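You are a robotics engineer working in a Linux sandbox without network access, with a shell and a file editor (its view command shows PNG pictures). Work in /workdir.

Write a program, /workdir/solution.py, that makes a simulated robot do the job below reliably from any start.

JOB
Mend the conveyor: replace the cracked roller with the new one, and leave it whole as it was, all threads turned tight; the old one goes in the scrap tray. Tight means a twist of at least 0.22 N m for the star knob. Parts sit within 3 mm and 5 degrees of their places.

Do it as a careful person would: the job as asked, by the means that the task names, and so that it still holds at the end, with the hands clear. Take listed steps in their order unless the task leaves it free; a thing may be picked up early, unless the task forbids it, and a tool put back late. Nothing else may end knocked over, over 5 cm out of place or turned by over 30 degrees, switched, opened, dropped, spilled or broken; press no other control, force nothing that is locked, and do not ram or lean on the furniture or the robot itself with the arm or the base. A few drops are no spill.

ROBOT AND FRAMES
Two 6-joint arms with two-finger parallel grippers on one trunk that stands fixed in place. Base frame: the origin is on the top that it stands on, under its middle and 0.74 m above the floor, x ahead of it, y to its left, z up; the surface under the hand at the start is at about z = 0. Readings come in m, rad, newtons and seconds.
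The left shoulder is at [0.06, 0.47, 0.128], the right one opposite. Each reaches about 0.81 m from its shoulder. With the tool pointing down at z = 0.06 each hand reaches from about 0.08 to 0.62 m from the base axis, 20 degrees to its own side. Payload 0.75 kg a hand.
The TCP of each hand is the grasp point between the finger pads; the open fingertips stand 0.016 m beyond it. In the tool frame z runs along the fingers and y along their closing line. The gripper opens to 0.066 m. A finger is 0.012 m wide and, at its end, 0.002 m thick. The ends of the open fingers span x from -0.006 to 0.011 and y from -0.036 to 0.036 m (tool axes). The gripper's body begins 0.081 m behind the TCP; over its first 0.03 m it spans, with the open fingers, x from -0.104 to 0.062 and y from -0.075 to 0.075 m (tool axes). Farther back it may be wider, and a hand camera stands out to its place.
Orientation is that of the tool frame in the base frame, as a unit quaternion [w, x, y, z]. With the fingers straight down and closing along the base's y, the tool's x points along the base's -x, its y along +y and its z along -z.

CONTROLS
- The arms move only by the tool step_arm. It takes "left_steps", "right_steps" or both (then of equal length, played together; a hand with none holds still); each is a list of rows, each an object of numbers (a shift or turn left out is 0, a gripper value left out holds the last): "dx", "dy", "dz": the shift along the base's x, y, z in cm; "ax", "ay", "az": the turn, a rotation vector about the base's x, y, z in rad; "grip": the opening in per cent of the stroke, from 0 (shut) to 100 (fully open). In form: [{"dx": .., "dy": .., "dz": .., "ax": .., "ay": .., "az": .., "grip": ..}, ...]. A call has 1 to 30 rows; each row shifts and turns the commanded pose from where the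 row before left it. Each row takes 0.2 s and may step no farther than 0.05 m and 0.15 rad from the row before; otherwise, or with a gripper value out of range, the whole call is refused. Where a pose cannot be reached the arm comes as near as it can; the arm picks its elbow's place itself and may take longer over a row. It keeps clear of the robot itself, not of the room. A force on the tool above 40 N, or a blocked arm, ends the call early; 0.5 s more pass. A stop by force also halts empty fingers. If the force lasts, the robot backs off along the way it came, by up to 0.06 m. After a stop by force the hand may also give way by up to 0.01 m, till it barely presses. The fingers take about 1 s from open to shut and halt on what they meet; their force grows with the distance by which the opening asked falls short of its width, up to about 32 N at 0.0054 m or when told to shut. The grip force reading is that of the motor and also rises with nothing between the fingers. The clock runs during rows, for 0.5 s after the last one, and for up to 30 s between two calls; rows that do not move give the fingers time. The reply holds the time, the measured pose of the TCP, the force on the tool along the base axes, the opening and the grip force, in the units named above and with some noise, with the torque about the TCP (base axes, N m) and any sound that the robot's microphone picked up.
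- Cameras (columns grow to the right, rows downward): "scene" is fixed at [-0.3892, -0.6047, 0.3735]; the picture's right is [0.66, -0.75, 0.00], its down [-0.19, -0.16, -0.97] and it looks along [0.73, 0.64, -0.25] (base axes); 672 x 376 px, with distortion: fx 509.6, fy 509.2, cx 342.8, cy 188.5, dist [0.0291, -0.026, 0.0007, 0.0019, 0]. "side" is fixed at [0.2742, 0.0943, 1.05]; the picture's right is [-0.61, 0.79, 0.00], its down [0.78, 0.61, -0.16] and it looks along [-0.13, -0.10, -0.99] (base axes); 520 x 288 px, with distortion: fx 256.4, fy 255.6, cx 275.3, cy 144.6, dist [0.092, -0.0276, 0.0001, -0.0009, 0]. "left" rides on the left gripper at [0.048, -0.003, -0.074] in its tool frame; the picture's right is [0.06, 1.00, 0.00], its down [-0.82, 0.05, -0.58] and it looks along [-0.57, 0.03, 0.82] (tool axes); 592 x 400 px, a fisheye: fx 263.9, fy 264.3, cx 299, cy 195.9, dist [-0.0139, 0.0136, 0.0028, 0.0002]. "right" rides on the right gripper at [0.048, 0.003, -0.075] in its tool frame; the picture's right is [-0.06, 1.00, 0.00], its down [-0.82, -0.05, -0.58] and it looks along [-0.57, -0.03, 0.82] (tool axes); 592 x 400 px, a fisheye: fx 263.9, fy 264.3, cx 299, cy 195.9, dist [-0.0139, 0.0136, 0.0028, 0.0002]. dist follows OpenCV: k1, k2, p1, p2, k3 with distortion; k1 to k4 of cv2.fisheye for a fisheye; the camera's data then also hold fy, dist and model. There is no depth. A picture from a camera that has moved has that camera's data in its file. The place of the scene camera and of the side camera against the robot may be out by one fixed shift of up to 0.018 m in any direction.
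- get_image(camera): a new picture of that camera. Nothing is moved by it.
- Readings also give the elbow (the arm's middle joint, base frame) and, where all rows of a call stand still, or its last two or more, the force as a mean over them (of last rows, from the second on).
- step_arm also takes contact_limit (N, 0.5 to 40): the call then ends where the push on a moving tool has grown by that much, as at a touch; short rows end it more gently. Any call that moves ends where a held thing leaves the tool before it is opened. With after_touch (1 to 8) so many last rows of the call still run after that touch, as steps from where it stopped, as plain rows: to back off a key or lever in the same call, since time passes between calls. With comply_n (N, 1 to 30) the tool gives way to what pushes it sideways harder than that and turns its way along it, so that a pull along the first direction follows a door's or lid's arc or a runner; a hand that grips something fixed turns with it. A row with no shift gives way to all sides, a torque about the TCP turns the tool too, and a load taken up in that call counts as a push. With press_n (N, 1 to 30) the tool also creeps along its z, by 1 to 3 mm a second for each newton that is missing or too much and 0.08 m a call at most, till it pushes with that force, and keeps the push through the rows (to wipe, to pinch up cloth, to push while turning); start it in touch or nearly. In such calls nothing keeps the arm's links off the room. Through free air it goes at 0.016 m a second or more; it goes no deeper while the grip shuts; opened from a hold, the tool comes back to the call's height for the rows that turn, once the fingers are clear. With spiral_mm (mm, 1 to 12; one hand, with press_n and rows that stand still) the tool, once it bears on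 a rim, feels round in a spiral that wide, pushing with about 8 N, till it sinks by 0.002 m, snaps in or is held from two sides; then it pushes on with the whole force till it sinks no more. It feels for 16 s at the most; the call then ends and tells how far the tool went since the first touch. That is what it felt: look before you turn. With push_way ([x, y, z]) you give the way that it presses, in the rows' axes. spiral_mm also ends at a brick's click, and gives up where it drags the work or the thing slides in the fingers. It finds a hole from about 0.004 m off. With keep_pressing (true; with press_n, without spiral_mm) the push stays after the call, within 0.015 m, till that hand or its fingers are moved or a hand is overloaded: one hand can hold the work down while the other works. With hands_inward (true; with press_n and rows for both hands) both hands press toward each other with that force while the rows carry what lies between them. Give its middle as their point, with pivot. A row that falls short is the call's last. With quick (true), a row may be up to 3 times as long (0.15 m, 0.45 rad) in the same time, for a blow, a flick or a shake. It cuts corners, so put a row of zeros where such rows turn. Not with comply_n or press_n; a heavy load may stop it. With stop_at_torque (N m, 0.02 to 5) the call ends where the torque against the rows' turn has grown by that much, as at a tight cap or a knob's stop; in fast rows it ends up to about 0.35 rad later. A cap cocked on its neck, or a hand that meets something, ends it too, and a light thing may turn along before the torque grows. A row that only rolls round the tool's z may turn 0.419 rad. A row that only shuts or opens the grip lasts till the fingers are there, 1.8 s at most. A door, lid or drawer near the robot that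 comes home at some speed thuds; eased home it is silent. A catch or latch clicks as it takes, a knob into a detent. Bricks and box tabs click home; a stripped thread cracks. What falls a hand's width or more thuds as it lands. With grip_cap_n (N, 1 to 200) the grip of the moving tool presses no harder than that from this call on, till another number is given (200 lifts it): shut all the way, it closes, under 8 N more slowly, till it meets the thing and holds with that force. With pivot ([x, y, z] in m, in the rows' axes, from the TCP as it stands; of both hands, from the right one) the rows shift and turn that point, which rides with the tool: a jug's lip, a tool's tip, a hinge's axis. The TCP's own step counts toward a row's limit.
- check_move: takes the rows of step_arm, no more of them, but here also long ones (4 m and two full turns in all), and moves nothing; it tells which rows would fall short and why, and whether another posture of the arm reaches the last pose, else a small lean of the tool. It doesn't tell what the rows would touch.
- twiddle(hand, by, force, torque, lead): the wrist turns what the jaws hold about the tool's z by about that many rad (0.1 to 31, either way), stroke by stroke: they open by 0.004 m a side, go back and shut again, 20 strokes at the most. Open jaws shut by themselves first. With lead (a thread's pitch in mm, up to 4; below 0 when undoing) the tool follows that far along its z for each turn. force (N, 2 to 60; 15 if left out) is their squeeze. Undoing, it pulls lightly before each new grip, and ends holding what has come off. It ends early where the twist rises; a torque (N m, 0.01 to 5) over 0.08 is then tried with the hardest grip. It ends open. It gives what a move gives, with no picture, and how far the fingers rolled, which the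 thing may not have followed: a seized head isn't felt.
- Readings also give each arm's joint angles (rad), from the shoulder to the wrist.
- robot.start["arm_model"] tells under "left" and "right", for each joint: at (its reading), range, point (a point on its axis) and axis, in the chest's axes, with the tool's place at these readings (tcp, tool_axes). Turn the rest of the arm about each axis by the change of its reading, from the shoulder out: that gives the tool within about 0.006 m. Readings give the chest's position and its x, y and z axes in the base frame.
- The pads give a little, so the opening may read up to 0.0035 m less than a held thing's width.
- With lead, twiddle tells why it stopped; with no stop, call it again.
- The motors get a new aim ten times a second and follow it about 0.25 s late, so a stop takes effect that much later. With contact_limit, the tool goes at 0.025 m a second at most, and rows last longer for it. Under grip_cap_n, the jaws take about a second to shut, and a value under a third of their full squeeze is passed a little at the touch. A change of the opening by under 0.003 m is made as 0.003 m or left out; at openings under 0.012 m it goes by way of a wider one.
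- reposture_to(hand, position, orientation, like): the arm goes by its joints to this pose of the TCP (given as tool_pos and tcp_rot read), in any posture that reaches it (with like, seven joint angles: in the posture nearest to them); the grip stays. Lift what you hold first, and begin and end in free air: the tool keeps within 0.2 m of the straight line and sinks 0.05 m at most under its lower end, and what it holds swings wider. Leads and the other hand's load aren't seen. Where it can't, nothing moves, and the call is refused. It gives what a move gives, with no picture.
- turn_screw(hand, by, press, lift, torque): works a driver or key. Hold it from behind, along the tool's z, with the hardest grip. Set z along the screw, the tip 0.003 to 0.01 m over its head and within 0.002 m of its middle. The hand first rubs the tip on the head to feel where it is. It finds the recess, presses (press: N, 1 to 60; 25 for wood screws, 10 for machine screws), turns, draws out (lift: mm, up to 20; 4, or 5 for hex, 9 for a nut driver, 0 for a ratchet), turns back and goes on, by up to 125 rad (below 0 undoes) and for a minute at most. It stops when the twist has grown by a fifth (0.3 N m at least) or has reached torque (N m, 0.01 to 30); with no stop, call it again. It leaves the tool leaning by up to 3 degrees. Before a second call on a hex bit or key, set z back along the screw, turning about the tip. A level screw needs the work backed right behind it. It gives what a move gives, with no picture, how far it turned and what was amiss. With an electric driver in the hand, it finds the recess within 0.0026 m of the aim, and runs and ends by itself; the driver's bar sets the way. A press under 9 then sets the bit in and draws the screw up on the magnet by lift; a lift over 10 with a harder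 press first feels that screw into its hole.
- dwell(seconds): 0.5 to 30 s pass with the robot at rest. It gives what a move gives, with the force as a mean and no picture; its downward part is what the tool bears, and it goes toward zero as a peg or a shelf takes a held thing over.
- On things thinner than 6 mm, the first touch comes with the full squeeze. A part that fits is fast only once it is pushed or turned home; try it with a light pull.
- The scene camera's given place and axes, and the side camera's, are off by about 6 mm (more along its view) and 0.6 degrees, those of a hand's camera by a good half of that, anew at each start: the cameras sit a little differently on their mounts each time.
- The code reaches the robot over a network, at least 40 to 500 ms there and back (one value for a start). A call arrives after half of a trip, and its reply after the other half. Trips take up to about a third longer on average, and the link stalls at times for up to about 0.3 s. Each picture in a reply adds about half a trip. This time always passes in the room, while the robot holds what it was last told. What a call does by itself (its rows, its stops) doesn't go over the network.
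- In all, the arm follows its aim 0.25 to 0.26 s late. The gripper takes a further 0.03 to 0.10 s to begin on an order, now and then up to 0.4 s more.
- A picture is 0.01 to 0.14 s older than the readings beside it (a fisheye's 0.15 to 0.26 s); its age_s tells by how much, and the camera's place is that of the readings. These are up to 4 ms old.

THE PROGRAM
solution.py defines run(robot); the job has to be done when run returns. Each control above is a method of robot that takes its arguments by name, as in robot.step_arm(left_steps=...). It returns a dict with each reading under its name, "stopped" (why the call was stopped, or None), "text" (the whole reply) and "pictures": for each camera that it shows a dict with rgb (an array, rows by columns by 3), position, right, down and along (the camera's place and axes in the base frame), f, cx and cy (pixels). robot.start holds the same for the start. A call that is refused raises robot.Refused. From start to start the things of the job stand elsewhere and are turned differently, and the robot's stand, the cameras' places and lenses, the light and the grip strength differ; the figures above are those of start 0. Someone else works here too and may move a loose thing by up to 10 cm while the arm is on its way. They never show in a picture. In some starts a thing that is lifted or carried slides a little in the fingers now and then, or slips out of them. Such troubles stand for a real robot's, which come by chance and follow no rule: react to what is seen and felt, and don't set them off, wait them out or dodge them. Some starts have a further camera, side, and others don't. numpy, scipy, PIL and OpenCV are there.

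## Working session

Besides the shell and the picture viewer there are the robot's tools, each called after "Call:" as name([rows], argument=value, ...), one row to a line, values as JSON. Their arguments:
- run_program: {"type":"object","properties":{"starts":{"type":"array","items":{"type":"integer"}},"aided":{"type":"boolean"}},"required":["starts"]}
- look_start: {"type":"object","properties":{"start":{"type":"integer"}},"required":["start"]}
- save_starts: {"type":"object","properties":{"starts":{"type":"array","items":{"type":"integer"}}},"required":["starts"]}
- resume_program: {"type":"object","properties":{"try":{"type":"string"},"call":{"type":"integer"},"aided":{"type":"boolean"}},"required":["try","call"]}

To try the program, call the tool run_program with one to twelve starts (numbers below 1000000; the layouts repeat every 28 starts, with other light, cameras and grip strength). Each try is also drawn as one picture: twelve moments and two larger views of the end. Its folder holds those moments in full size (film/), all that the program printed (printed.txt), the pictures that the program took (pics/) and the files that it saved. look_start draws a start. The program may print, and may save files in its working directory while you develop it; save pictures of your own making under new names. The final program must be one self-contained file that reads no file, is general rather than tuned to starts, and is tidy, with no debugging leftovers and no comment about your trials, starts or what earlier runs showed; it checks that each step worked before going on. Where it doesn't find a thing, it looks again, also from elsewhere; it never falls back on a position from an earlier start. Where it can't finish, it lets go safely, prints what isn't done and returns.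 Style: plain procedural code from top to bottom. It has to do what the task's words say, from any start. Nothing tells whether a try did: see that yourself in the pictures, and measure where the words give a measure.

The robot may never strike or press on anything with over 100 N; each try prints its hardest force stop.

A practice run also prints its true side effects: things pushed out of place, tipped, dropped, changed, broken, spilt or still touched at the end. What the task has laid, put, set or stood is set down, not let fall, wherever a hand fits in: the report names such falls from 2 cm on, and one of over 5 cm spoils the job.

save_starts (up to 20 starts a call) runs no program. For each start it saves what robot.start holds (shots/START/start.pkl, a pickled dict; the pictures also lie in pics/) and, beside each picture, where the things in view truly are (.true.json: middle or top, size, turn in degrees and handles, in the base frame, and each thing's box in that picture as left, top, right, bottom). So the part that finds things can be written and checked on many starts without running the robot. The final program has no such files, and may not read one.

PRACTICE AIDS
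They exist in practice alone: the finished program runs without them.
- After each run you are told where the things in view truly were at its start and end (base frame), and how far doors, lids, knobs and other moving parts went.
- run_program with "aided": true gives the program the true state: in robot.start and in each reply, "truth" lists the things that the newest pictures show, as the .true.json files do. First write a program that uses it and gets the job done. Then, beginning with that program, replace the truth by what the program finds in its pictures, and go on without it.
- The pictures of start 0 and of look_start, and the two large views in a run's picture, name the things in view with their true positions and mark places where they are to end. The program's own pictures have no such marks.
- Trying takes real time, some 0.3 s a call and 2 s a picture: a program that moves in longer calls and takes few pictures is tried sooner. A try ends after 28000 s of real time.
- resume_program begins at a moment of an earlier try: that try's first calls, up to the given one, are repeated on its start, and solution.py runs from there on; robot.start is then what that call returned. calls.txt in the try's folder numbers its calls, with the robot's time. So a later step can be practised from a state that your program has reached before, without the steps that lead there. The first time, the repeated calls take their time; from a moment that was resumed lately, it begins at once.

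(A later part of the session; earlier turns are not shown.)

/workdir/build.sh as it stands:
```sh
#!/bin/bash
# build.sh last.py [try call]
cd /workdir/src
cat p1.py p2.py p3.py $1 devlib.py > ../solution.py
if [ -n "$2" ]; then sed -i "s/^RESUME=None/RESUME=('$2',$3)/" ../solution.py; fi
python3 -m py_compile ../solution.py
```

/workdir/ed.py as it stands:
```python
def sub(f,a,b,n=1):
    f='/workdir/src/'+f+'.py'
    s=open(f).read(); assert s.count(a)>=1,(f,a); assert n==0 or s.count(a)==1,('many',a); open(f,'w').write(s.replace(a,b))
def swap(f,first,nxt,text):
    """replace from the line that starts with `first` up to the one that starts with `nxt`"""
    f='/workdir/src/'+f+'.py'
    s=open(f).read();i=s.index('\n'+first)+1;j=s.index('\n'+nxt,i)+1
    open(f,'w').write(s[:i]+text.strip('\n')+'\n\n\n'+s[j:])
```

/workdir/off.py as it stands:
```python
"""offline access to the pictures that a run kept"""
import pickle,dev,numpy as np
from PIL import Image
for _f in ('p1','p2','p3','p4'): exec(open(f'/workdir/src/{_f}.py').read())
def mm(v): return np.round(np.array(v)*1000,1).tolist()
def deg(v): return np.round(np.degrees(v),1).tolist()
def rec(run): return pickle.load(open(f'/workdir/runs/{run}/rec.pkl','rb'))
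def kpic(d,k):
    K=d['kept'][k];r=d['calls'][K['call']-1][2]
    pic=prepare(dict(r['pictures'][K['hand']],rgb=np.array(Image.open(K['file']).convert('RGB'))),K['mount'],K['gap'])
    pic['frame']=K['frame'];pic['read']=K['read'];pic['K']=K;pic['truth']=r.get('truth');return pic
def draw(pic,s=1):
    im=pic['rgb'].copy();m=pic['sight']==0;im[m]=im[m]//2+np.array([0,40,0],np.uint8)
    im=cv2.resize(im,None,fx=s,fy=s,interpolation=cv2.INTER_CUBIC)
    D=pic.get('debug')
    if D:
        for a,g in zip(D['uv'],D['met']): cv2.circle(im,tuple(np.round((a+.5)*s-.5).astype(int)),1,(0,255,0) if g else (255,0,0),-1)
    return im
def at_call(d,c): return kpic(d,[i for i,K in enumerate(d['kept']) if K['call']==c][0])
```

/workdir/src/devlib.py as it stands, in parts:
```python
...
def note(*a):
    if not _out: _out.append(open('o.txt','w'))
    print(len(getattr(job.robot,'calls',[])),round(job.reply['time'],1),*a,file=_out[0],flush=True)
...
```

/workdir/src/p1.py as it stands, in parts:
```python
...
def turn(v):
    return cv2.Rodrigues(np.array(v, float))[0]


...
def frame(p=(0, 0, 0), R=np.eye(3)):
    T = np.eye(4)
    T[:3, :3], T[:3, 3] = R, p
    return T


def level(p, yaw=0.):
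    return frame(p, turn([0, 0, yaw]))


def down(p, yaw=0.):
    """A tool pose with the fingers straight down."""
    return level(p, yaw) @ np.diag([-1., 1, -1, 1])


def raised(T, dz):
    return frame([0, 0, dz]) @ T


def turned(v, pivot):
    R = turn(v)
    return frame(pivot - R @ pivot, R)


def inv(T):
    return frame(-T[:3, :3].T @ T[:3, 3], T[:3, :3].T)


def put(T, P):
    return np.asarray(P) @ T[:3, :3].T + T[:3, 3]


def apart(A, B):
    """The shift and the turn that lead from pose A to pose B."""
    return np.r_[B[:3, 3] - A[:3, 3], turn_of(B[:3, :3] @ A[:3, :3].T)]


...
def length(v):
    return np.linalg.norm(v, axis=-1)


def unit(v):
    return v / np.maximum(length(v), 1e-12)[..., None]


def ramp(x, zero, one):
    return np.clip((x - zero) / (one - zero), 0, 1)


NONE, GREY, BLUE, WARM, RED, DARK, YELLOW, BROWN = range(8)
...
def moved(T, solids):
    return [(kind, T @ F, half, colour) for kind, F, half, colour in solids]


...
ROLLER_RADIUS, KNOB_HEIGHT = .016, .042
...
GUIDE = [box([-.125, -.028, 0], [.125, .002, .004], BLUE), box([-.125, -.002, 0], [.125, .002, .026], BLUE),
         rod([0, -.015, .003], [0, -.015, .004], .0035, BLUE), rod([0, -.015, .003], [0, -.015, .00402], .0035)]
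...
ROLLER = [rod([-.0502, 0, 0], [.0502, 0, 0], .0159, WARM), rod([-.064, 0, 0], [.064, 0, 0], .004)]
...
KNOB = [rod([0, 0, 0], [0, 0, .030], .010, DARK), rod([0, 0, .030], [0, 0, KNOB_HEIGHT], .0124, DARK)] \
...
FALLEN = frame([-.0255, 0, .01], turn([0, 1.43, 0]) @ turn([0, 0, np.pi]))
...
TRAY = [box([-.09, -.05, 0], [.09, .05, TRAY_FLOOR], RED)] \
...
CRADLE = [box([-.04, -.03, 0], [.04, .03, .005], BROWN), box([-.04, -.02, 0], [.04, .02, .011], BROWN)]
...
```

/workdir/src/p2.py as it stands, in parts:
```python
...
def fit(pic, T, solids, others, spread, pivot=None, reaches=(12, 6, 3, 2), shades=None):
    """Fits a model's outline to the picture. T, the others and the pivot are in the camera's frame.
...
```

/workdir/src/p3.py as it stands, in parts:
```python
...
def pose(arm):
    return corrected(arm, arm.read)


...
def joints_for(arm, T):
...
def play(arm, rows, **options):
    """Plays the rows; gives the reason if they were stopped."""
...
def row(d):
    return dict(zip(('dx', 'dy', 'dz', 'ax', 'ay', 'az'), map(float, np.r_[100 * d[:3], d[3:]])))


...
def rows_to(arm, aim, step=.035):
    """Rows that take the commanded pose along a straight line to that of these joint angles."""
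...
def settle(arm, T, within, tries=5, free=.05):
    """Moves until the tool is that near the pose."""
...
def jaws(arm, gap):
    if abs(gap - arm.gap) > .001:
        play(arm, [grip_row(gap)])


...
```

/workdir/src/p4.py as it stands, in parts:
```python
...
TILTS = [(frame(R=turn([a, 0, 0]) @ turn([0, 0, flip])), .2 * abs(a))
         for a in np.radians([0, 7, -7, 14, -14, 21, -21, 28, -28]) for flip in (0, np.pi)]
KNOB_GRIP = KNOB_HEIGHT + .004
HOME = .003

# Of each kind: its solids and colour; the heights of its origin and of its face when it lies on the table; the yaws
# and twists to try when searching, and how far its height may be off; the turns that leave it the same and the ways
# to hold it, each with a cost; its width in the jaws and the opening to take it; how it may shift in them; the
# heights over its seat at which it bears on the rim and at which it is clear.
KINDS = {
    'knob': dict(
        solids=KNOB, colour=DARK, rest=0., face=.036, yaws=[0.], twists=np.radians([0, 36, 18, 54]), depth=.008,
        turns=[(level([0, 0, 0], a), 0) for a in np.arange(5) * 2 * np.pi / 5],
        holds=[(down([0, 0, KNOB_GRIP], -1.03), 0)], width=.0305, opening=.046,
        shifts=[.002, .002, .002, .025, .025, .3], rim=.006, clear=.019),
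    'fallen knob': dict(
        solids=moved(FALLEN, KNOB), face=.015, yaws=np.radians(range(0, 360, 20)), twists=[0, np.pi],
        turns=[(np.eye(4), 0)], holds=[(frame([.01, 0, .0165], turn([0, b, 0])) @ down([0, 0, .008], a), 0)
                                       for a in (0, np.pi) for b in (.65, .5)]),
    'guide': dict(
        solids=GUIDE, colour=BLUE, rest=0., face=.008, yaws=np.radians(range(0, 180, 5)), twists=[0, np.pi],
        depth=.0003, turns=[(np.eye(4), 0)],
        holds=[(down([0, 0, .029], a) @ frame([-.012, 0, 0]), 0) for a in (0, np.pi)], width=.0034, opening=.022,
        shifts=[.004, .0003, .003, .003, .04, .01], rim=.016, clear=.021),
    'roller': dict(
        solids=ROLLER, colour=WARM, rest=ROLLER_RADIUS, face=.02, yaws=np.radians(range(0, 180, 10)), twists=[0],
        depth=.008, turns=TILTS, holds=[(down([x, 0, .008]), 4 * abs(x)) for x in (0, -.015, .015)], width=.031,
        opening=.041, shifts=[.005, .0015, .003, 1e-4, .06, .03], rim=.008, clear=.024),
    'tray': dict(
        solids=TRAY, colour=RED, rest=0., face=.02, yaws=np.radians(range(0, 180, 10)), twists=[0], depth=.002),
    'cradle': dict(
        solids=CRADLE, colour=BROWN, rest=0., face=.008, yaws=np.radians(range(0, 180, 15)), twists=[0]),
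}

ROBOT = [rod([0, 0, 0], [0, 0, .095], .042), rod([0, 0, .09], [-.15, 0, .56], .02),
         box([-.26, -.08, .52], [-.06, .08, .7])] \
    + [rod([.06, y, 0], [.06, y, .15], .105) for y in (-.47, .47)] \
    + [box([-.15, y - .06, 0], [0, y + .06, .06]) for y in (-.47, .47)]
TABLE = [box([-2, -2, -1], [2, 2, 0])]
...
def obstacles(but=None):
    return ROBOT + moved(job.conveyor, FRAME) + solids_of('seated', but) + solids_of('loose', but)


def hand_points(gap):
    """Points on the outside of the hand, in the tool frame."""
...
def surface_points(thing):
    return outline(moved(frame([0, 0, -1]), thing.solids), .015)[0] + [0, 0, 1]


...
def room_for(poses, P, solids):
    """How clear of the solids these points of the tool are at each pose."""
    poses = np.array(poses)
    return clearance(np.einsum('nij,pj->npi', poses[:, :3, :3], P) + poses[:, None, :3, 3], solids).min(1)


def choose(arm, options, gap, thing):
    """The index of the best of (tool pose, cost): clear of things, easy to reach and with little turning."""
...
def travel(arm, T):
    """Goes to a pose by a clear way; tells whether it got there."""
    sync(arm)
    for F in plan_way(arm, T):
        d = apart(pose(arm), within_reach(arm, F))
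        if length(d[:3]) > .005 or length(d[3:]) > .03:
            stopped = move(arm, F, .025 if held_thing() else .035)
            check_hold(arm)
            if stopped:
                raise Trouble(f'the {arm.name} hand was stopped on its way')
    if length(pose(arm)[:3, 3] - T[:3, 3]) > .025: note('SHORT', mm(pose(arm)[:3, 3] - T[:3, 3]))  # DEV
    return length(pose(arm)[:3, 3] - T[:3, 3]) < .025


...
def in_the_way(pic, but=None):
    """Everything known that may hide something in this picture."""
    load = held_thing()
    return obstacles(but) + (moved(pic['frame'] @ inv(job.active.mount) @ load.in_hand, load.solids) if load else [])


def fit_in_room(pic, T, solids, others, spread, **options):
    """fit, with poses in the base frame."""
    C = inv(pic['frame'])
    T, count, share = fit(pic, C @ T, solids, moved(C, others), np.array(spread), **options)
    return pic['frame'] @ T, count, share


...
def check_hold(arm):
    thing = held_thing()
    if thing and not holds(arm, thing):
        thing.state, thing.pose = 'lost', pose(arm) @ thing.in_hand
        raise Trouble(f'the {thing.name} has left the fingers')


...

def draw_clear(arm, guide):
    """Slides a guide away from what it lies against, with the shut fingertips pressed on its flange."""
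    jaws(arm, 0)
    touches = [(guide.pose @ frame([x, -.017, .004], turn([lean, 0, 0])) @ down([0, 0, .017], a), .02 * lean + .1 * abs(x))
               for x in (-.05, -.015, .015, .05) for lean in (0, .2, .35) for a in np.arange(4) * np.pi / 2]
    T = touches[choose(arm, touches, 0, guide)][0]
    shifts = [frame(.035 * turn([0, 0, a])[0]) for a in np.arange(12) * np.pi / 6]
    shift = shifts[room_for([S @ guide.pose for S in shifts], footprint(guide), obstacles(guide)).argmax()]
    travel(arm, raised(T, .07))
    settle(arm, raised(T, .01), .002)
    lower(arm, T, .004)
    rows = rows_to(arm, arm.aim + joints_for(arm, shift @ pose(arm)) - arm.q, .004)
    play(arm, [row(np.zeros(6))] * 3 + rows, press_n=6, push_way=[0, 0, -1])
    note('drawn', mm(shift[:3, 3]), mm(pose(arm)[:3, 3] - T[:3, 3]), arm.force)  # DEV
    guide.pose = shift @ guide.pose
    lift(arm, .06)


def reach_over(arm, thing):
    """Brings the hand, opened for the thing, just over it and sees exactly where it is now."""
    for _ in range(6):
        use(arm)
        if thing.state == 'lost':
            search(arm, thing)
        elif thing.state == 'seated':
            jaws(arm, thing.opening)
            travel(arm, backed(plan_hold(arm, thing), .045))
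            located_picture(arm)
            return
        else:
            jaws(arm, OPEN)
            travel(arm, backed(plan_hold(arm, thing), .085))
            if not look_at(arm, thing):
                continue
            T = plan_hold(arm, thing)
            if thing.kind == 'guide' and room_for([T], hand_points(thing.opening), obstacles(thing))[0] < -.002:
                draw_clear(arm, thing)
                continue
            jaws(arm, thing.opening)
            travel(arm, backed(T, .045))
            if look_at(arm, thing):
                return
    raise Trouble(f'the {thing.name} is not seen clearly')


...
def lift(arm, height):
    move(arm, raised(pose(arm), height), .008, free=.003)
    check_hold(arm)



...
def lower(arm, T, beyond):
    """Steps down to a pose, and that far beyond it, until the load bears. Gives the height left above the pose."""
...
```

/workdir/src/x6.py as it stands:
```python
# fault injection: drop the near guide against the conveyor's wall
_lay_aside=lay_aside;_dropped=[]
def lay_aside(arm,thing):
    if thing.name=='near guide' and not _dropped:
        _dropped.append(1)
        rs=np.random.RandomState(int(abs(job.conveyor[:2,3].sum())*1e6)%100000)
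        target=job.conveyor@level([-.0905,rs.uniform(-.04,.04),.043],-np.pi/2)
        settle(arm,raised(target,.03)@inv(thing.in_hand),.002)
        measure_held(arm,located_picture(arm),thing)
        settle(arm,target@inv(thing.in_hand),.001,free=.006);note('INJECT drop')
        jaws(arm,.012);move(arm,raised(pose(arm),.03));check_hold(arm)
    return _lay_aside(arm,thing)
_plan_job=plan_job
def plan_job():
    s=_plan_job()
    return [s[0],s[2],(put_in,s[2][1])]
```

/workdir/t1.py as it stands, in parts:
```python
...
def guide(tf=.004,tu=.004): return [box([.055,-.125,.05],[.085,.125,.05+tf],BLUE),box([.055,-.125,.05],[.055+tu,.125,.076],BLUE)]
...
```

```bash
cd /workdir && awk '$1>=207' runs/030_start21/o.txt | grep -E "drawn|TROUBLE|STOP|home|grasped|held|look |check|PLACE|spot" | cut -c1-150 | head -36; cat t24.py; python3 t24.py 030_start5:101 030_start5:104 030_start21:233 030_start21:241
```

```text
207 360.0 drawn [17.5, 30.3, 0.0] [9.5, 30.8, 1.0] [-0.2  4.2 -0.6]
212 368.6 look near guide 0.75 [-11.4, 0.5, -0.1] [-0.6, 0.4, -1.1] False
217 374.0 look near guide 0.52 [1.0, -0.1, -0.0] [0.1, 0.2, 0.0] False
217 374.0 spot near guide guide 0.41 0.64 [52.3, 48.8, -13.8] 85.7
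223 382.2 look near guide 0.65 [24.9, -1.8, -0.0] [-0.6, 0.8, -179.7] False
228 387.4 look near guide 0.6 [-0.7, 0.1, -0.0] [0.4, 0.3, -0.1] False
233 392.7 look near guide 0.55 [0.3, -0.0, -0.0] [0.2, 0.2, -0.2] False
236 397.7 grasped near guide 3.2 33.0
241 414.1 held near guide 55 0.6 [-2.9, 0.1, -0.4] [0.0, -4.5, 0.1] is [9.0, 0.1, 28.0]
245 417.9 held near guide 55 0.6 [-0.2, 0.1, -0.0] [-0.0, -0.7, 0.1] is [8.7, 0.2, 27.9]
251 424.6 home near guide 13.5 [0.4, -0.3, 13.4]
252 430.0 STOP  [1.5 6.4 8.9] -0.02
256 434.2 home FELT near guide 9.8 [11.1, 0.9, 9.6]
259 437.2 held near guide 53 0.59 [0.6, -0.1, -2.1] [-0.0, 1.7, 0.0] is [9.3, 0.1, 25.8]
266 444.9 home near guide 14.8 [-0.2, 0.9, 14.7]
267 461.7 STOP  [-1.3 -1.2  4. ] -0.02
270 464.9 home FELT near guide 13.7 [0.9, 4.5, 13.7]
273 467.5 held near guide 45 0.5 [0.4, 0.0, -0.6] [-0.0, 1.2, 0.0] is [9.7, 0.1, 25.3]
280 475.2 home near guide 14.5 [0.4, 1.1, 14.5]
281 484.4 STOP  [-0.9 -5.5  5.1] 0.03
285 488.6 home FELT near guide 12.1 [-7.3, 7.5, 11.9]
288 491.4 held near guide 34 0.37 [0.1, 0.0, -3.2] [-0.0, 1.0, -0.2] is [9.8, 0.2, 22.0]
296 500.1 home near guide 15.5 [0.7, 3.1, 15.3]
297 516.9 STOP  [ 0.  -2.3  3.7] -0.01
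300 520.1 home FELT near guide 15.1 [1.0, 5.0, 15.0]
301 521.7 TROUBLE the near guide does not go into its seat
306 527.6 held near guide 32 0.36 [-0.1, 0.1, -0.2] [-0.0, -0.2, 0.7] is [9.6, 0.3, 21.8]
319 542.6 look near guide 0.64 [-0.5, 0.1, 0.0] [0.0, -0.1, 0.6] True
324 547.6 look near guide 0.59 [0.3, -0.0, 0.0] [-0.2, -0.3, -0.2] False
327 552.7 grasped near guide 3.2 32.9
333 559.7 held near guide 46 0.53 [2.5, 0.1, 1.9] [0.0, 1.6, 0.6] is [14.8, 0.1, 31.1]
335 561.2 held near guide 51 0.59 [-0.1, 0.1, -0.2] [0.0, -0.1, 0.1] is [14.7, 0.2, 30.9]
340 567.1 home near guide 12.4 [0.1, 0.5, 12.3]
341 583.9 STOP  [-3.1 -3.7  5.2] -0.11
345 588.1 home FELT near guide 7.8 [-0.3, 7.4, 7.5]
348 591.0 held near guide 45 0.49 [1.2, 0.1, -5.5] [-0.1, 6.6, -0.3] is [16.0, 0.2, 25.4]
exec(open('off.py').read())
import sys
ims=[]
for a in sys.argv[1:]:
    run,c=a.split(':');d=rec(run)
    im=at_call(d,int(c))['rgb'].copy();cv2.putText(im,a,(5,390),0,.6,(255,255,0));ims.append(im)
while len(ims)%3: ims.append(ims[0]*0)
Image.fromarray(np.vstack([np.hstack(ims[i:i+3]) for i in range(0,len(ims),3)])).save('v/m.png')
```

View /workdir/v/m.png

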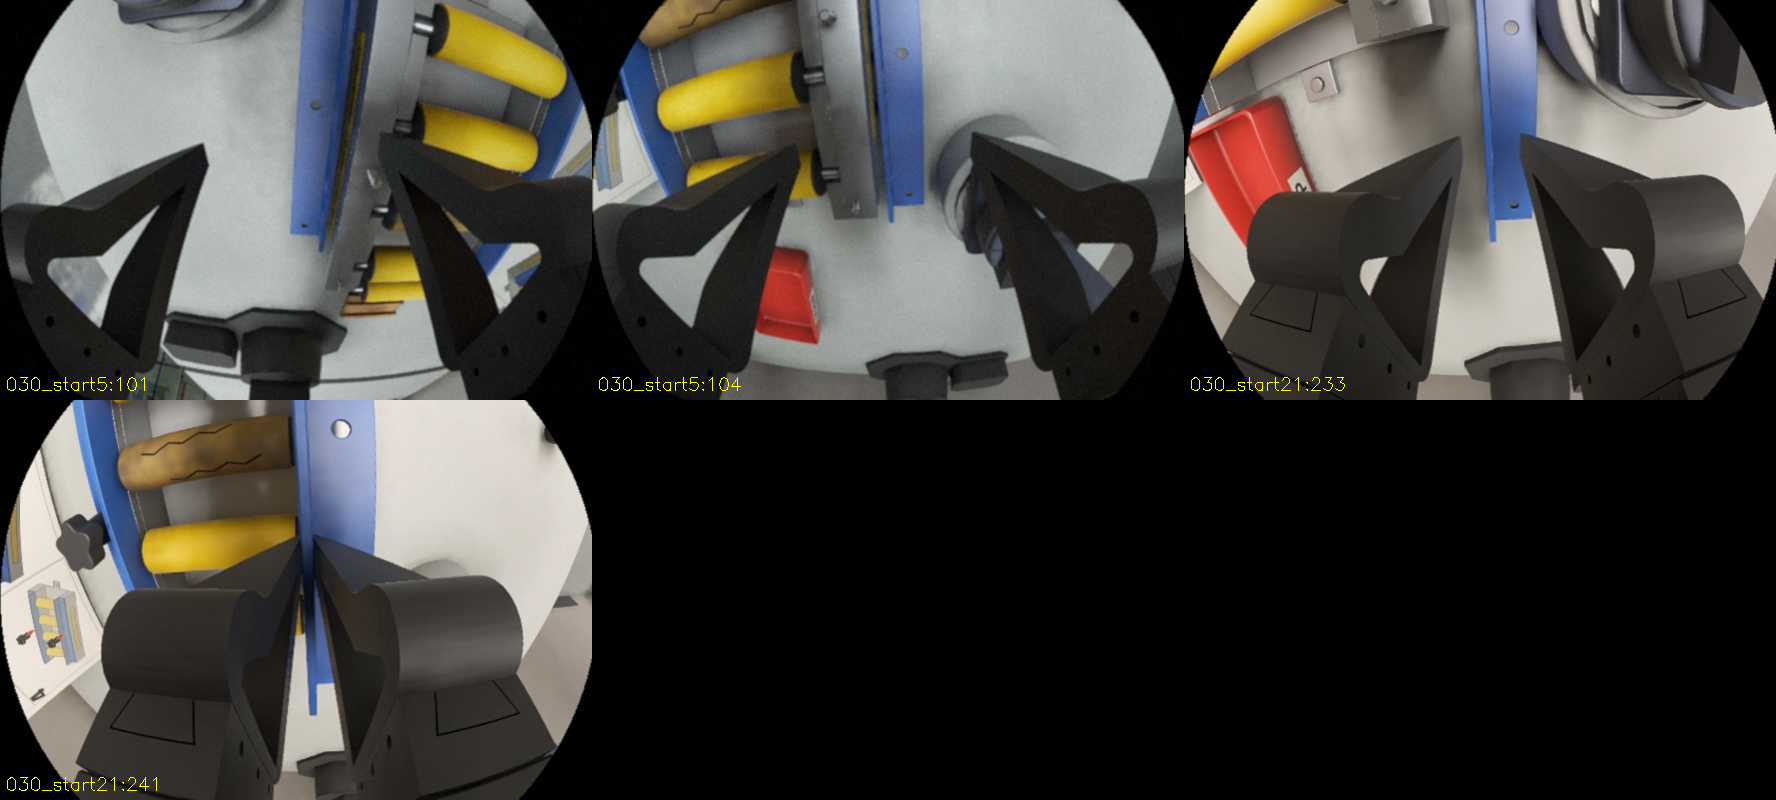

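```bash
cd /workdir && grep -n "twists" src/*.py off.py t10.py | cut -c1-160; cat off.py
```

```text
src/p4.py:10:# and twists to try when searching, and how far its height may be off; the turns that leave it the same and the ways
src/p4.py:15:        solids=KNOB, colour=DARK, rest=0., face=.036, yaws=[0.], twists=np.radians([0, 36, 18, 54]), depth=.008,
src/p4.py:20:        solids=moved(FALLEN, KNOB), face=.015, yaws=np.radians(range(0, 360, 20)), twists=[0, np.pi],
src/p4.py:24:        solids=GUIDE, colour=BLUE, rest=0., face=.008, yaws=np.radians(range(0, 180, 5)), twists=[0, np.pi],
src/p4.py:29:        solids=ROLLER, colour=WARM, rest=ROLLER_RADIUS, face=.02, yaws=np.radians(range(0, 180, 10)), twists=[0],
src/p4.py:33:        solids=TRAY, colour=RED, rest=0., face=.02, yaws=np.radians(range(0, 180, 10)), twists=[0], depth=.002),
src/p4.py:35:        solids=CRADLE, colour=BROWN, rest=0., face=.008, yaws=np.radians(range(0, 180, 15)), twists=[0]),
src/p4.py:250:        for twist in thing.twists:
src/p4.py:442:    for twist in thing.twists if thing.kind == 'knob' else [0]:
"""offline access to the pictures that a run kept"""
import pickle,dev,numpy as np
from PIL import Image
for _f in ('p1','p2','p3','p4'): exec(open(f'/workdir/src/{_f}.py').read())
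def mm(v): return np.round(np.array(v)*1000,1).tolist()
def deg(v): return np.round(np.degrees(v),1).tolist()
def rec(run): return pickle.load(open(f'/workdir/runs/{run}/rec.pkl','rb'))
def kpic(d,k):
    K=d['kept'][k];r=d['calls'][K['call']-1][2]
    pic=prepare(dict(r['pictures'][K['hand']],rgb=np.array(Image.open(K['file']).convert('RGB'))),K['mount'],K['gap'])
    pic['frame']=K['frame'];pic['read']=K['read'];pic['K']=K;pic['truth']=r.get('truth');return pic
def draw(pic,s=1):
    im=pic['rgb'].copy();m=pic['sight']==0;im[m]=im[m]//2+np.array([0,40,0],np.uint8)
    im=cv2.resize(im,None,fx=s,fy=s,interpolation=cv2.INTER_CUBIC)
    D=pic.get('debug')
    if D:
        for a,g in zip(D['uv'],D['met']): cv2.circle(im,tuple(np.round((a+.5)*s-.5).astype(int)),1,(0,255,0) if g else (255,0,0),-1)
    return im
def at_call(d,c): return kpic(d,[i for i,K in enumerate(d['kept']) if K['call']==c][0])
```

```bash
cd /workdir && python3 - <<'EOF'
from ed import *
s=open('src/p4.py').read()
i=s.index('# Of each kind:');j=s.index('ROBOT = ')
s=s[:i]+'''# Of each kind: its solids and colour; the heights of its origin and of its face when it lies on the table; the yaws
# to try when searching, the poses near a guess from which to start a fit, and how far its height may be off; the
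# turns that leave it the same and the ways to hold it, each with a cost; its width in the jaws and the opening to
# take it; how it may shift in them; the heights over its seat at which it bears on the rim and at which it is clear.
KINDS = {
    'knob': dict(
        solids=KNOB, colour=DARK, rest=0., face=.036,
        yaws=[0.], starts=[level([0, 0, 0], a) for a in np.radians([0, 36, 18, 54])], depth=.008,
        turns=[(level([0, 0, 0], a), 0) for a in np.arange(5) * 2 * np.pi / 5],
        holds=[(down([0, 0, KNOB_GRIP], -1.03), 0)],
        width=.0305, opening=.046, shifts=[.002, .002, .002, .025, .025, .3], rim=.006, clear=.019),
    'fallen knob': dict(
        solids=moved(FALLEN, KNOB), face=.015,
        yaws=np.radians(range(0, 360, 20)), starts=[SAME, level([0, 0, 0], np.pi)], turns=[(SAME, 0)],
        holds=[(frame([.01, 0, .0165], turn([0, b, 0])) @ down([0, 0, .008], a), 0)
               for a in (0, np.pi) for b in (.65, .5)]),
    'guide': dict(
        solids=GUIDE, colour=BLUE, rest=0., face=.008, yaws=np.radians(range(0, 180, 5)),
        starts=[level([x, y, 0], a) for x in (0, -.02, .02, -.04, .04, -.06, .06) for y, a in ((0, 0), (-.014, np.pi))],
        depth=.0003, turns=[(SAME, 0)], holds=[(down([0, 0, .029], a) @ frame([-.012, 0, 0]), 0) for a in (0, np.pi)],
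        width=.0034, opening=.022, shifts=[.004, .0003, .003, .003, .04, .01], rim=.016, clear=.021),
    'roller': dict(
        solids=ROLLER, colour=WARM, rest=ROLLER_RADIUS, face=.02,
        yaws=np.radians(range(0, 180, 10)), starts=[SAME], depth=.008,
        turns=TILTS, holds=[(down([x, 0, .008]), 4 * abs(x)) for x in (0, -.015, .015)],
        width=.031, opening=.041, shifts=[.005, .0015, .003, 1e-4, .06, .03], rim=.008, clear=.024),
    'tray': dict(
        solids=TRAY, colour=RED, rest=0., face=.02, yaws=np.radians(range(0, 180, 10)), starts=[SAME], depth=.002),
    'cradle': dict(
        solids=CRADLE, colour=BROWN, rest=0., face=.008, yaws=np.radians(range(0, 180, 15)), starts=[SAME]),
}

'''+s[j:]
open('src/p4.py','w').write(s)
sub('p4','HOME = .003\n','HOME = .003\nSAME = np.eye(4)\n')
sub('p4','''        for twist in thing.twists:
            start = T @ turned([0, 0, twist], middle * (thing.kind == 'guide') * 2)
            found, count, share = fit_in_room(pic, start, thing.solids, in_the_way(pic, thing), spread,
                                              pivot=put(inv(pic['frame']) @ start, middle), reaches=reaches)
            best = max(best, (found, share * ramp(count, 8, 24)), key=lambda pair: pair[1])
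            if best[1] > .85:
''','''        for S in thing.starts:
            found, count, share = fit_in_room(pic, T @ S, thing.solids, in_the_way(pic, thing), spread,
                                              pivot=put(inv(pic['frame']) @ T @ S, middle), reaches=reaches)
            # From above a guide looks much the same either way round, so it is given the way it last lay.
            doubt = .15 * (thing.kind == 'guide' and found[:3, 0] @ thing.pose[:3, 0] < 0)
            best = max(best, (found, share * ramp(count, 8, 24) - doubt), key=lambda pair: pair[1])
            if best[1] > .88:
''')
sub('p4','''    for twist in thing.twists if thing.kind == 'knob' else [0]:
        for reaches in ((8, 4, 2, 2), (24, 12, 6, 3, 2)):
            found = fit(pic, T @ level([0, 0, 0], twist), thing.solids, moved(inv(pic['frame']), obstacles(thing)),
                        np.array(thing.shifts) * (reaches[0] / 8) ** .5, middle, reaches)
            best = max(best, found, key=lambda f: f[1])
            if found[2] > .8:
                break
''','''    for S in [S for S in thing.starts if S[0, 0] > 0]:
        for reaches in ((8, 4, 2, 2), (24, 12, 6, 3, 2)):
            found = fit(pic, T @ S, thing.solids, moved(inv(pic['frame']), obstacles(thing)),
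                        np.array(thing.shifts) * (reaches[0] / 8) ** .5, middle, reaches)
            best = max(best, found, key=lambda f: f[1] * f[2])
            if found[2] > .8:
                break
        if best[2] > .88:
            break
''')
swap('p4','def draw_clear','def reach_over','''
def draw_clear(arm, guide):
    """Slides a guide to where the fingers get round it, with their shut tips pressed on its flange."""
    def merit(shift):
        way = [frame(s * shift) @ guide.pose for s in (.3, .6, 1)]
        room = room_for([way[-1] @ H for H, _ in guide.holds], hand_points(guide.opening), obstacles(guide)).max()
        return min(room, .015) + 4 * min(room_for(way, surface_points(guide), obstacles(guide)).min(), .002) \\
            - .05 * length(shift)

    shift = max([d * turn([0, 0, a])[0] for d in (.03, .05, .08, .11) for a in np.arange(24) * np.pi / 12], key=merit)
    jaws(arm, 0)
    touches = [guide.pose @ frame([x, -.017, .004], turn([lean, 0, 0])) @ down([0, 0, .017], a)
               for x in (-.05, -.015, .015, .05) for lean in (0, .2, .35) for a in np.arange(4) * np.pi / 2]
    costs = 20 * np.maximum(.003 - room_for([frame(shift) @ T for T in touches], hand_points(0), obstacles(guide)), 0) \\
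        + [.1 * length(T[:2, 3] - guide.pose[:2, 3]) + .02 * length(T[:2, 2]) for T in touches]
    T = touches[choose(arm, list(zip(touches, costs)), 0, guide)]
    travel(arm, raised(T, .07))
    settle(arm, raised(T, .01), .002)
    lower(arm, T, .004)
    rows = rows_to(arm, arm.aim + joints_for(arm, frame(shift + .01 * unit(shift)) @ pose(arm)) - arm.q, .005)
    play(arm, [row(np.zeros(6))] * 3 + rows, press_n=6, push_way=[0, 0, -1])
    note('drawn', mm(shift), mm(pose(arm)[:3, 3] - T[:3, 3]), arm.force)  # DEV
    guide.pose = frame(apart(T, pose(arm))[:3] * [1, 1, 0]) @ guide.pose
    lift(arm, .06)
''')
sub('p4','''    check_hold(arm)



def grasp''','''    check_hold(arm)


def grasp''')
EOF
python3 - <<'EOF'
exec(open('/workdir/off.py').read())
middle=np.mean([F[:3,3] for _,F,_,_ in GUIDE[:2]],0);print(middle, turned([0,0,np.pi],middle*2))
EOF
```

```text
[ 0.     -0.0065  0.0075] [[-1.00000000e+00 -1.22464680e-16  0.00000000e+00 -1.59204084e-18]
 [ 1.22464680e-16 -1.00000000e+00  0.00000000e+00 -2.60000000e-02]
 [ 0.00000000e+00  0.00000000e+00  1.00000000e+00  0.00000000e+00]
 [ 0.00000000e+00  0.00000000e+00  0.00000000e+00  1.00000000e+00]]
```

```bash
cd /workdir && sed -i 's/((0, 0), (-.014, np.pi))/((0, 0), (-.026, np.pi))/' src/p4.py && ./build.sh "p4.py x6.py"
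```

```text
(no output)
```

Call:
run_program(starts=[16,5,21,12,0], aided=true)

```text
start 16: the program ran to its end; ended at 321 s after 166 calls; force stops 0; side effects: none; picture: runs/031_start16/film.png
truly, at the start (base frame, m): yellow roller middle [0.18, 0.02, 0.046], turned -90.0 degrees; yellow roller middle [0.18, -0.04, 0.046], turned -90.0 degrees; new roller middle [0.21, -0.415, 0.016], turned -120.0 degrees; yellow roller middle [0.18, -0.16, 0.046], turned -90.0 degrees; side guide middle [0.25, -0.07, 0.063], turned -90.0 degrees; side guide middle [0.11, -0.07, 0.063], turned 90.0 degrees; star knob middle [0.252, -0.071, 0.075], turned -90.0 degrees; star knob middle [0.108, -0.071, 0.075], turned -90.0 degrees; cracked roller middle [0.18, -0.1, 0.046], turned -90.0 degrees; scrap top [0.168, 0.19, 0.004], turned -91.0 degrees; leaflet middle [0.452, -0.081, 0.133], turned -88.0 degrees; scrap tray middle [0.168, 0.19, 0.018], turned -91.0 degrees
truly, at the end (base frame, m): yellow roller middle [0.18, 0.02, 0.046], turned -90.0 degrees; yellow roller middle [0.18, -0.04, 0.046], turned -90.0 degrees; new roller middle [0.21, -0.415, 0.016], turned -120.0 degrees; yellow roller middle [0.18, -0.16, 0.046], turned -90.0 degrees; side guide middle [0.25, -0.07, 0.063], turned -90.0 degrees; side guide middle [0.11, -0.07, 0.063], turned 90.0 degrees; star knob middle [0.252, -0.071, 0.075], turned -90.0 degrees; star knob middle [-0.111, -0.196, 0.021], turned -28.0 degrees; cracked roller middle [0.18, -0.1, 0.046], turned -90.0 degrees; scrap top [0.168, 0.19, 0.004], turned -91.0 degrees; scrap tray middle [0.168, 0.19, 0.018], turned -91.0 degrees; leaflet middle [0.452, -0.081, 0.133], turned -88.0 degrees
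The conveyor is mended.
real 393 cpu 38 pics 18

start 5: the program ran to its end; ended at 598 s after 250 calls; force stops 0; side effects: none; picture: runs/031_start5/film.png
truly, at the start (base frame, m): yellow roller middle [0.18, -0.03, 0.046], turned -90.0 degrees; yellow roller middle [0.18, -0.09, 0.046], turned -90.0 degrees; new roller middle [0.201, -0.29, 0.016], turned -90.0 degrees; yellow roller middle [0.18, -0.21, 0.046], turned -90.0 degrees; side guide middle [0.25, -0.12, 0.063], turned -90.0 degrees; side guide middle [0.11, -0.12, 0.063], turned 90.0 degrees; star knob middle [0.252, -0.121, 0.075], turned -90.0 degrees; star knob middle [0.108, -0.121, 0.075], turned -90.0 degrees; cracked roller middle [0.18, -0.15, 0.046], turned -90.0 degrees; scrap top [0.242, 0.165, 0.004], turned -100.0 degrees; leaflet middle [0.43, -0.23, 0.133], turned -91.0 degrees; scrap tray middle [0.242, 0.165, 0.018], turned -100.0 degrees
truly, at the end (base frame, m): yellow roller middle [0.18, -0.03, 0.046], turned -90.0 degrees; yellow roller middle [0.18, -0.09, 0.046], turned -90.0 degrees; new roller middle [0.201, -0.29, 0.016], turned -90.0 degrees; yellow roller middle [0.18, -0.21, 0.046], turned -90.0 degrees; side guide middle [0.25, -0.12, 0.063], turned -90.0 degrees; side guide middle [0.053, -0.15, 0.003], turned 84.0 degrees; star knob middle [0.252, -0.121, 0.075], turned -90.0 degrees; star knob middle [-0.106, -0.193, 0.021], turned -26.0 degrees; cracked roller middle [0.18, -0.15, 0.046], turned -90.0 degrees; scrap top [0.242, 0.165, 0.004], turned -100.0 degrees; leaflet middle [0.43, -0.23, 0.133], turned -91.0 degrees; scrap tray middle [0.242, 0.165, 0.018], turned -100.0 degrees
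Given up: the near guide is not seen clearly. Not done: put in near guide
real 945 cpu 328 pics 56

start 21: the program ran to its end; ended at 244 s after 145 calls; force stops 0; side effects: none; picture: runs/031_start21/film.png
truly, at the start (base frame, m): yellow roller middle [0.18, -0.03, 0.046], turned -90.0 degrees; yellow roller middle [0.18, -0.09, 0.046], turned -90.0 degrees; new roller middle [0.132, -0.273, 0.016], turned -107.0 degrees; yellow roller middle [0.18, -0.21, 0.046], turned -90.0 degrees; side guide middle [0.25, -0.12, 0.063], turned -90.0 degrees; side guide middle [0.11, -0.12, 0.063], turned 90.0 degrees; star knob middle [0.252, -0.121, 0.075], turned -90.0 degrees; star knob middle [0.108, -0.121, 0.075], turned -90.0 degrees; cracked roller middle [0.18, -0.15, 0.046], turned -90.0 degrees; scrap top [0.269, 0.1, 0.004], turned -93.0 degrees; leaflet middle [0.471, -0.157, 0.133], turned -94.0 degrees
truly, at the end (base frame, m): yellow roller middle [0.18, -0.03, 0.046], turned -90.0 degrees; yellow roller middle [0.18, -0.09, 0.046], turned -90.0 degrees; new roller middle [0.13, -0.296, 0.016], turned -79.0 degrees; yellow roller middle [0.18, -0.21, 0.046], turned -90.0 degrees; side guide middle [0.25, -0.12, 0.063], turned -90.0 degrees; side guide middle [0.111, -0.12, 0.063], turned 90.0 degrees; star knob middle [0.252, -0.121, 0.075], turned -90.0 degrees; star knob middle [-0.106, -0.188, 0.021], turned -25.0 degrees; cracked roller middle [0.18, -0.15, 0.046], turned -90.0 degrees; scrap top [0.269, 0.1, 0.004], turned -93.0 degrees; leaflet middle [0.471, -0.157, 0.133], turned -94.0 degrees; scrap tray middle [0.269, 0.1, 0.018], turned -93.0 degrees
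The conveyor is mended.
real 318 cpu 32 pics 17

start 12: the program ran to its end; ended at 235 s after 141 calls; force stops 0; side effects: none; picture: runs/031_start12/film.png
truly, at the start (base frame, m): yellow roller middle [0.33, -0.03, 0.046], turned -90.0 degrees; yellow roller middle [0.33, -0.09, 0.046], turned -90.0 degrees; new roller middle [0.483, -0.194, 0.016], turned -3.0 degrees; yellow roller middle [0.33, -0.21, 0.046], turned -90.0 degrees; side guide middle [0.4, -0.12, 0.063], turned -90.0 degrees; side guide middle [0.26, -0.12, 0.063], turned 90.0 degrees; star knob middle [0.402, -0.121, 0.075], turned -90.0 degrees; star knob middle [0.258, -0.121, 0.075], turned -90.0 degrees; cracked roller middle [0.33, -0.15, 0.046], turned -90.0 degrees; scrap top [0.303, 0.165, 0.004], turned -80.0 degrees; scrap tray middle [0.303, 0.165, 0.018], turned -80.0 degrees; leaflet middle [0.632, -0.198, 0.133], turned -91.0 degrees
truly, at the end (base frame, m): yellow roller middle [0.33, -0.03, 0.046], turned -90.0 degrees; yellow roller middle [0.33, -0.09, 0.046], turned -90.0 degrees; new roller middle [0.483, -0.194, 0.016], turned -3.0 degrees; yellow roller middle [0.33, -0.21, 0.046], turned -90.0 degrees; side guide middle [0.4, -0.12, 0.063], turned -90.0 degrees; side guide middle [0.261, -0.12, 0.063], turned 90.0 degrees; star knob middle [0.402, -0.121, 0.075], turned -90.0 degrees; star knob middle [0.046, -0.177, 0.021], turned -4.0 degrees; cracked roller middle [0.33, -0.15, 0.046], turned -90.0 degrees; scrap top [0.303, 0.165, 0.004], turned -80.0 degrees; scrap tray middle [0.303, 0.165, 0.018], turned -80.0 degrees; leaflet middle [0.632, -0.198, 0.133], turned -91.0 degrees
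The conveyor is mended.
real 306 cpu 33 pics 17

start 0: the program ran to its end; ended at 241 s after 150 calls; force stops 0; side effects: none; picture: runs/031_start0/film.png
truly, at the start (base frame, m): yellow roller middle [0.23, 0.07, 0.046], turned -90.0 degrees; yellow roller middle [0.23, 0.01, 0.046], turned -90.0 degrees; new roller middle [0.205, -0.339, 0.016], turned -60.0 degrees; yellow roller middle [0.23, -0.11, 0.046], turned -90.0 degrees; side guide middle [0.3, -0.02, 0.063], turned -90.0 degrees; side guide middle [0.16, -0.02, 0.063], turned 90.0 degrees; star knob middle [0.302, -0.021, 0.075], turned -90.0 degrees; star knob middle [0.158, -0.021, 0.075], turned -90.0 degrees; cracked roller middle [0.23, -0.05, 0.046], turned -90.0 degrees; scrap top [0.36, 0.293, 0.004], turned -60.0 degrees; scrap tray middle [0.36, 0.293, 0.018], turned -60.0 degrees; leaflet middle [0.523, -0.06, 0.133], turned -90.0 degrees
truly, at the end (base frame, m): yellow roller middle [0.23, 0.07, 0.046], turned -90.0 degrees; yellow roller middle [0.23, 0.01, 0.046], turned -90.0 degrees; new roller middle [0.205, -0.339, 0.016], turned -60.0 degrees; yellow roller middle [0.23, -0.11, 0.046], turned -90.0 degrees; side guide middle [0.3, -0.02, 0.063], turned -90.0 degrees; side guide middle [0.16, -0.02, 0.063], turned 90.0 degrees; star knob middle [0.302, -0.021, 0.075], turned -90.0 degrees; star knob middle [0.007, -0.193, 0.021], turned -20.0 degrees; cracked roller middle [0.23, -0.05, 0.046], turned -90.0 degrees; scrap top [0.36, 0.293, 0.004], turned -60.0 degrees; scrap tray middle [0.36, 0.293, 0.018], turned -60.0 degrees; leaflet middle [0.523, -0.06, 0.133], turned -90.0 degrees
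The conveyor is mended.
real 302 cpu 31 pics 17
```

```bash
cd /workdir && awk '/INJECT/{f=1} f' runs/031_start5/o.txt | grep -E "drawn|TROUBLE|STOP|home|grasped|held|look |check|PLACE|spot|SOUND|INJ" | cut -c1-150 | head -14; python3 - <<'EOF'
exec(open('/workdir/off.py').read())
d=rec('031_start5')
print([K['call'] for K in d['kept']][:22])
for K in d['kept'][8:18]:
    r=d['calls'][K['call']-1][2]
    print(K['call'],[(t.get('middle'),t.get('size'),t.get('turn')) for t in r.get('truth',[]) if 'guide' in str(t.get('name'))])
EOF
```

```text
89 162.2 INJECT drop
91 164.1 TROUBLE the near guide has left the fingers
97 172.6 spot near guide guide 0.86 1.0 [74.8, -130.7, -1.7] -87.8
100 177.5 look near guide 1.0 [2.8, -0.5, 0.1] [0.5, -0.7, -1.2] True
109 193.5 STOP  [0.9 6.3 5.8] 0.07
110 194.3 drawn [-40.0, -69.3, 0.0] [-42.1, -74.3, -3.3] [-0.2 -0.5 -0.1]
116 201.5 look near guide 1.0 [-0.4, 1.3, 0.0] [-0.3, -0.4, 0.5] True
121 205.8 look near guide 1.0 [1.2, 0.6, 0.1] [-0.3, -0.9, -0.6] False
124 210.2 grasped near guide 3.2 32.8
128 215.8 STOP stopped in row 6 (right hand): the held thing left the tool; the commanded pose is now the measured one [ 0.1  0.5 -0.2] 0.01
129 216.6 TROUBLE the near guide has left the fingers
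135 225.0 spot near guide guide 0.78 0.81 [60.4, -143.0, -8.5] -94.9
138 237.9 look near guide 0.4 [-6.3, -59.7, 0.0] [-0.0, -0.0, -0.1] True
138 237.9 spot near guide guide 0.64 0.81 [52.1, -202.4, 31.9] -95.0
[5, 7, 9, 15, 17, 19, 22, 67, 79, 87, 97, 100, 116, 121, 135, 138, 141, 144, 146, 148, 153, 155]
79 [(None, [0.25, 0.03, 0.026], None), (None, [0.25, 0.03, 0.026], None)]
87 [(None, [0.25, 0.03, 0.026], None), (None, [0.25, 0.03, 0.026], None)]
97 [(None, [0.25, 0.03, 0.026], None), (None, [0.25, 0.03, 0.026], None)]
100 [(None, [0.25, 0.03, 0.026], None), (None, [0.25, 0.03, 0.026], None)]
116 [(None, [0.25, 0.03, 0.026], None), (None, [0.25, 0.03, 0.026], None)]
121 [(None, [0.25, 0.03, 0.026], None), (None, [0.25, 0.03, 0.026], None)]
135 [(None, [0.25, 0.03, 0.026], None), (None, [0.25, 0.03, 0.026], None)]
138 [(None, [0.25, 0.03, 0.026], None), (None, [0.25, 0.03, 0.026], None)]
141 [(None, [0.25, 0.03, 0.026], None), (None, [0.25, 0.03, 0.026], None)]
144 [(None, [0.25, 0.03, 0.026], None), (None, [0.25, 0.03, 0.026], None)]
```

```bash
cd /workdir && awk '$1>=121 && $1<=135' runs/031_start5/o.txt | cut -c1-170; sed -n 122,130p runs/031_start5/calls.txt | cut -c1-250; python3 t24.py 031_start5:121 031_start5:135 031_start5:138
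```

```text
121 205.8 look near guide 1.0 [1.2, 0.6, 0.1] [-0.3, -0.9, -0.6] False
121 205.8 choose 1 of 2 cost 0.001 room 18.5 stretch 294.0 lean [0.0, 0.0]
122 207.4   settle [0.1, 1.1, 0.3] [0.3, -0.1, -0.4] 1
123 209.2   settle [-0.0, 0.3, 0.9] [0.2, -0.1, 0.0] 0
123 209.2   settle [-0.0, 0.3, 0.9] [0.2, -0.1, 0.0] 0
124 210.2 grasped near guide 3.2 32.8
125 211.7 choose 0 of 1 cost 0.067 room -0.4 stretch 397.2 lean [0.0, -0.2]
126 212.5 travel right cost 0.3 [[36.2, -191.1, 90.0], [111.9, -108.7, 119.1]]
128 215.8 STOP stopped in row 6 (right hand): the held thing left the tool; the commanded pose is now the measured one [ 0.1  0.5 -0.2] 0.01
129 216.6 TROUBLE the near guide has left the fingers
129 216.6 ===== put_in near guide
132 220.8 choose 4 of 9 cost 0.006 room 91.3 stretch 430.9 lean [0.0, 0.0]
133 221.6 travel right cost 0.0 [[112.6, -108.7, 171.8], [112.0, -120.3, 170.0]]
135 225.0 locate right 396 0.87 [-8.8, 5.6, -3.1] [0.7, -5.1, 4.2] at [-57.5, -2.4, 170.1] roll 1.4
135 225.0 in seat? near guide 0 [0.0, 0.0, 4.0] [0.0, 0.0, 0.0]
135 225.0 spot near guide guide 0.78 0.81 [60.4, -143.0, -8.5] -94.9
135 225.0 choose 1 of 2 cost 0.225 room -4.3 stretch 351.5 lean [0.0, 0.0]
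122 207.4 s step_arm
123 209.2 s step_arm
124 210.2 s step_arm
125 211.7 s step_arm
126 212.5 s reposture_to
127 213.8 s step_arm
128 215.8 s step_arm
129 216.6 s reposture_to
130 217.7 s step_arm
```

View /workdir/v/m.png

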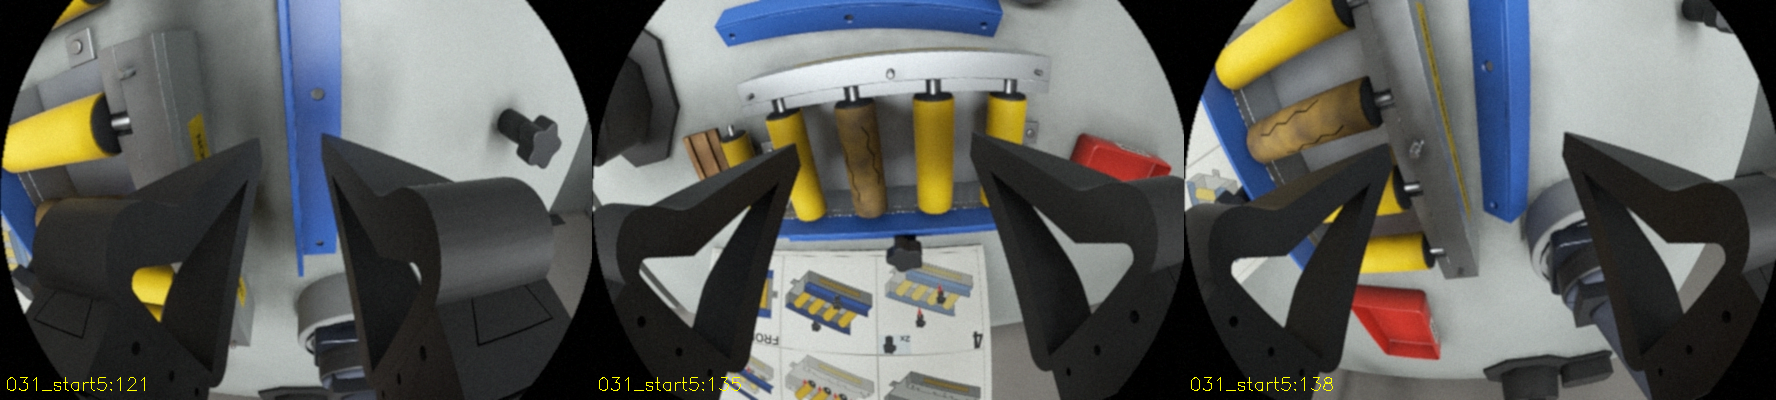

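```bash
cd /workdir && ./build.sh p4.py && mkdir -p old/src_032 && cp src/p?.py old/src_032/
```

```text
(no output)
```

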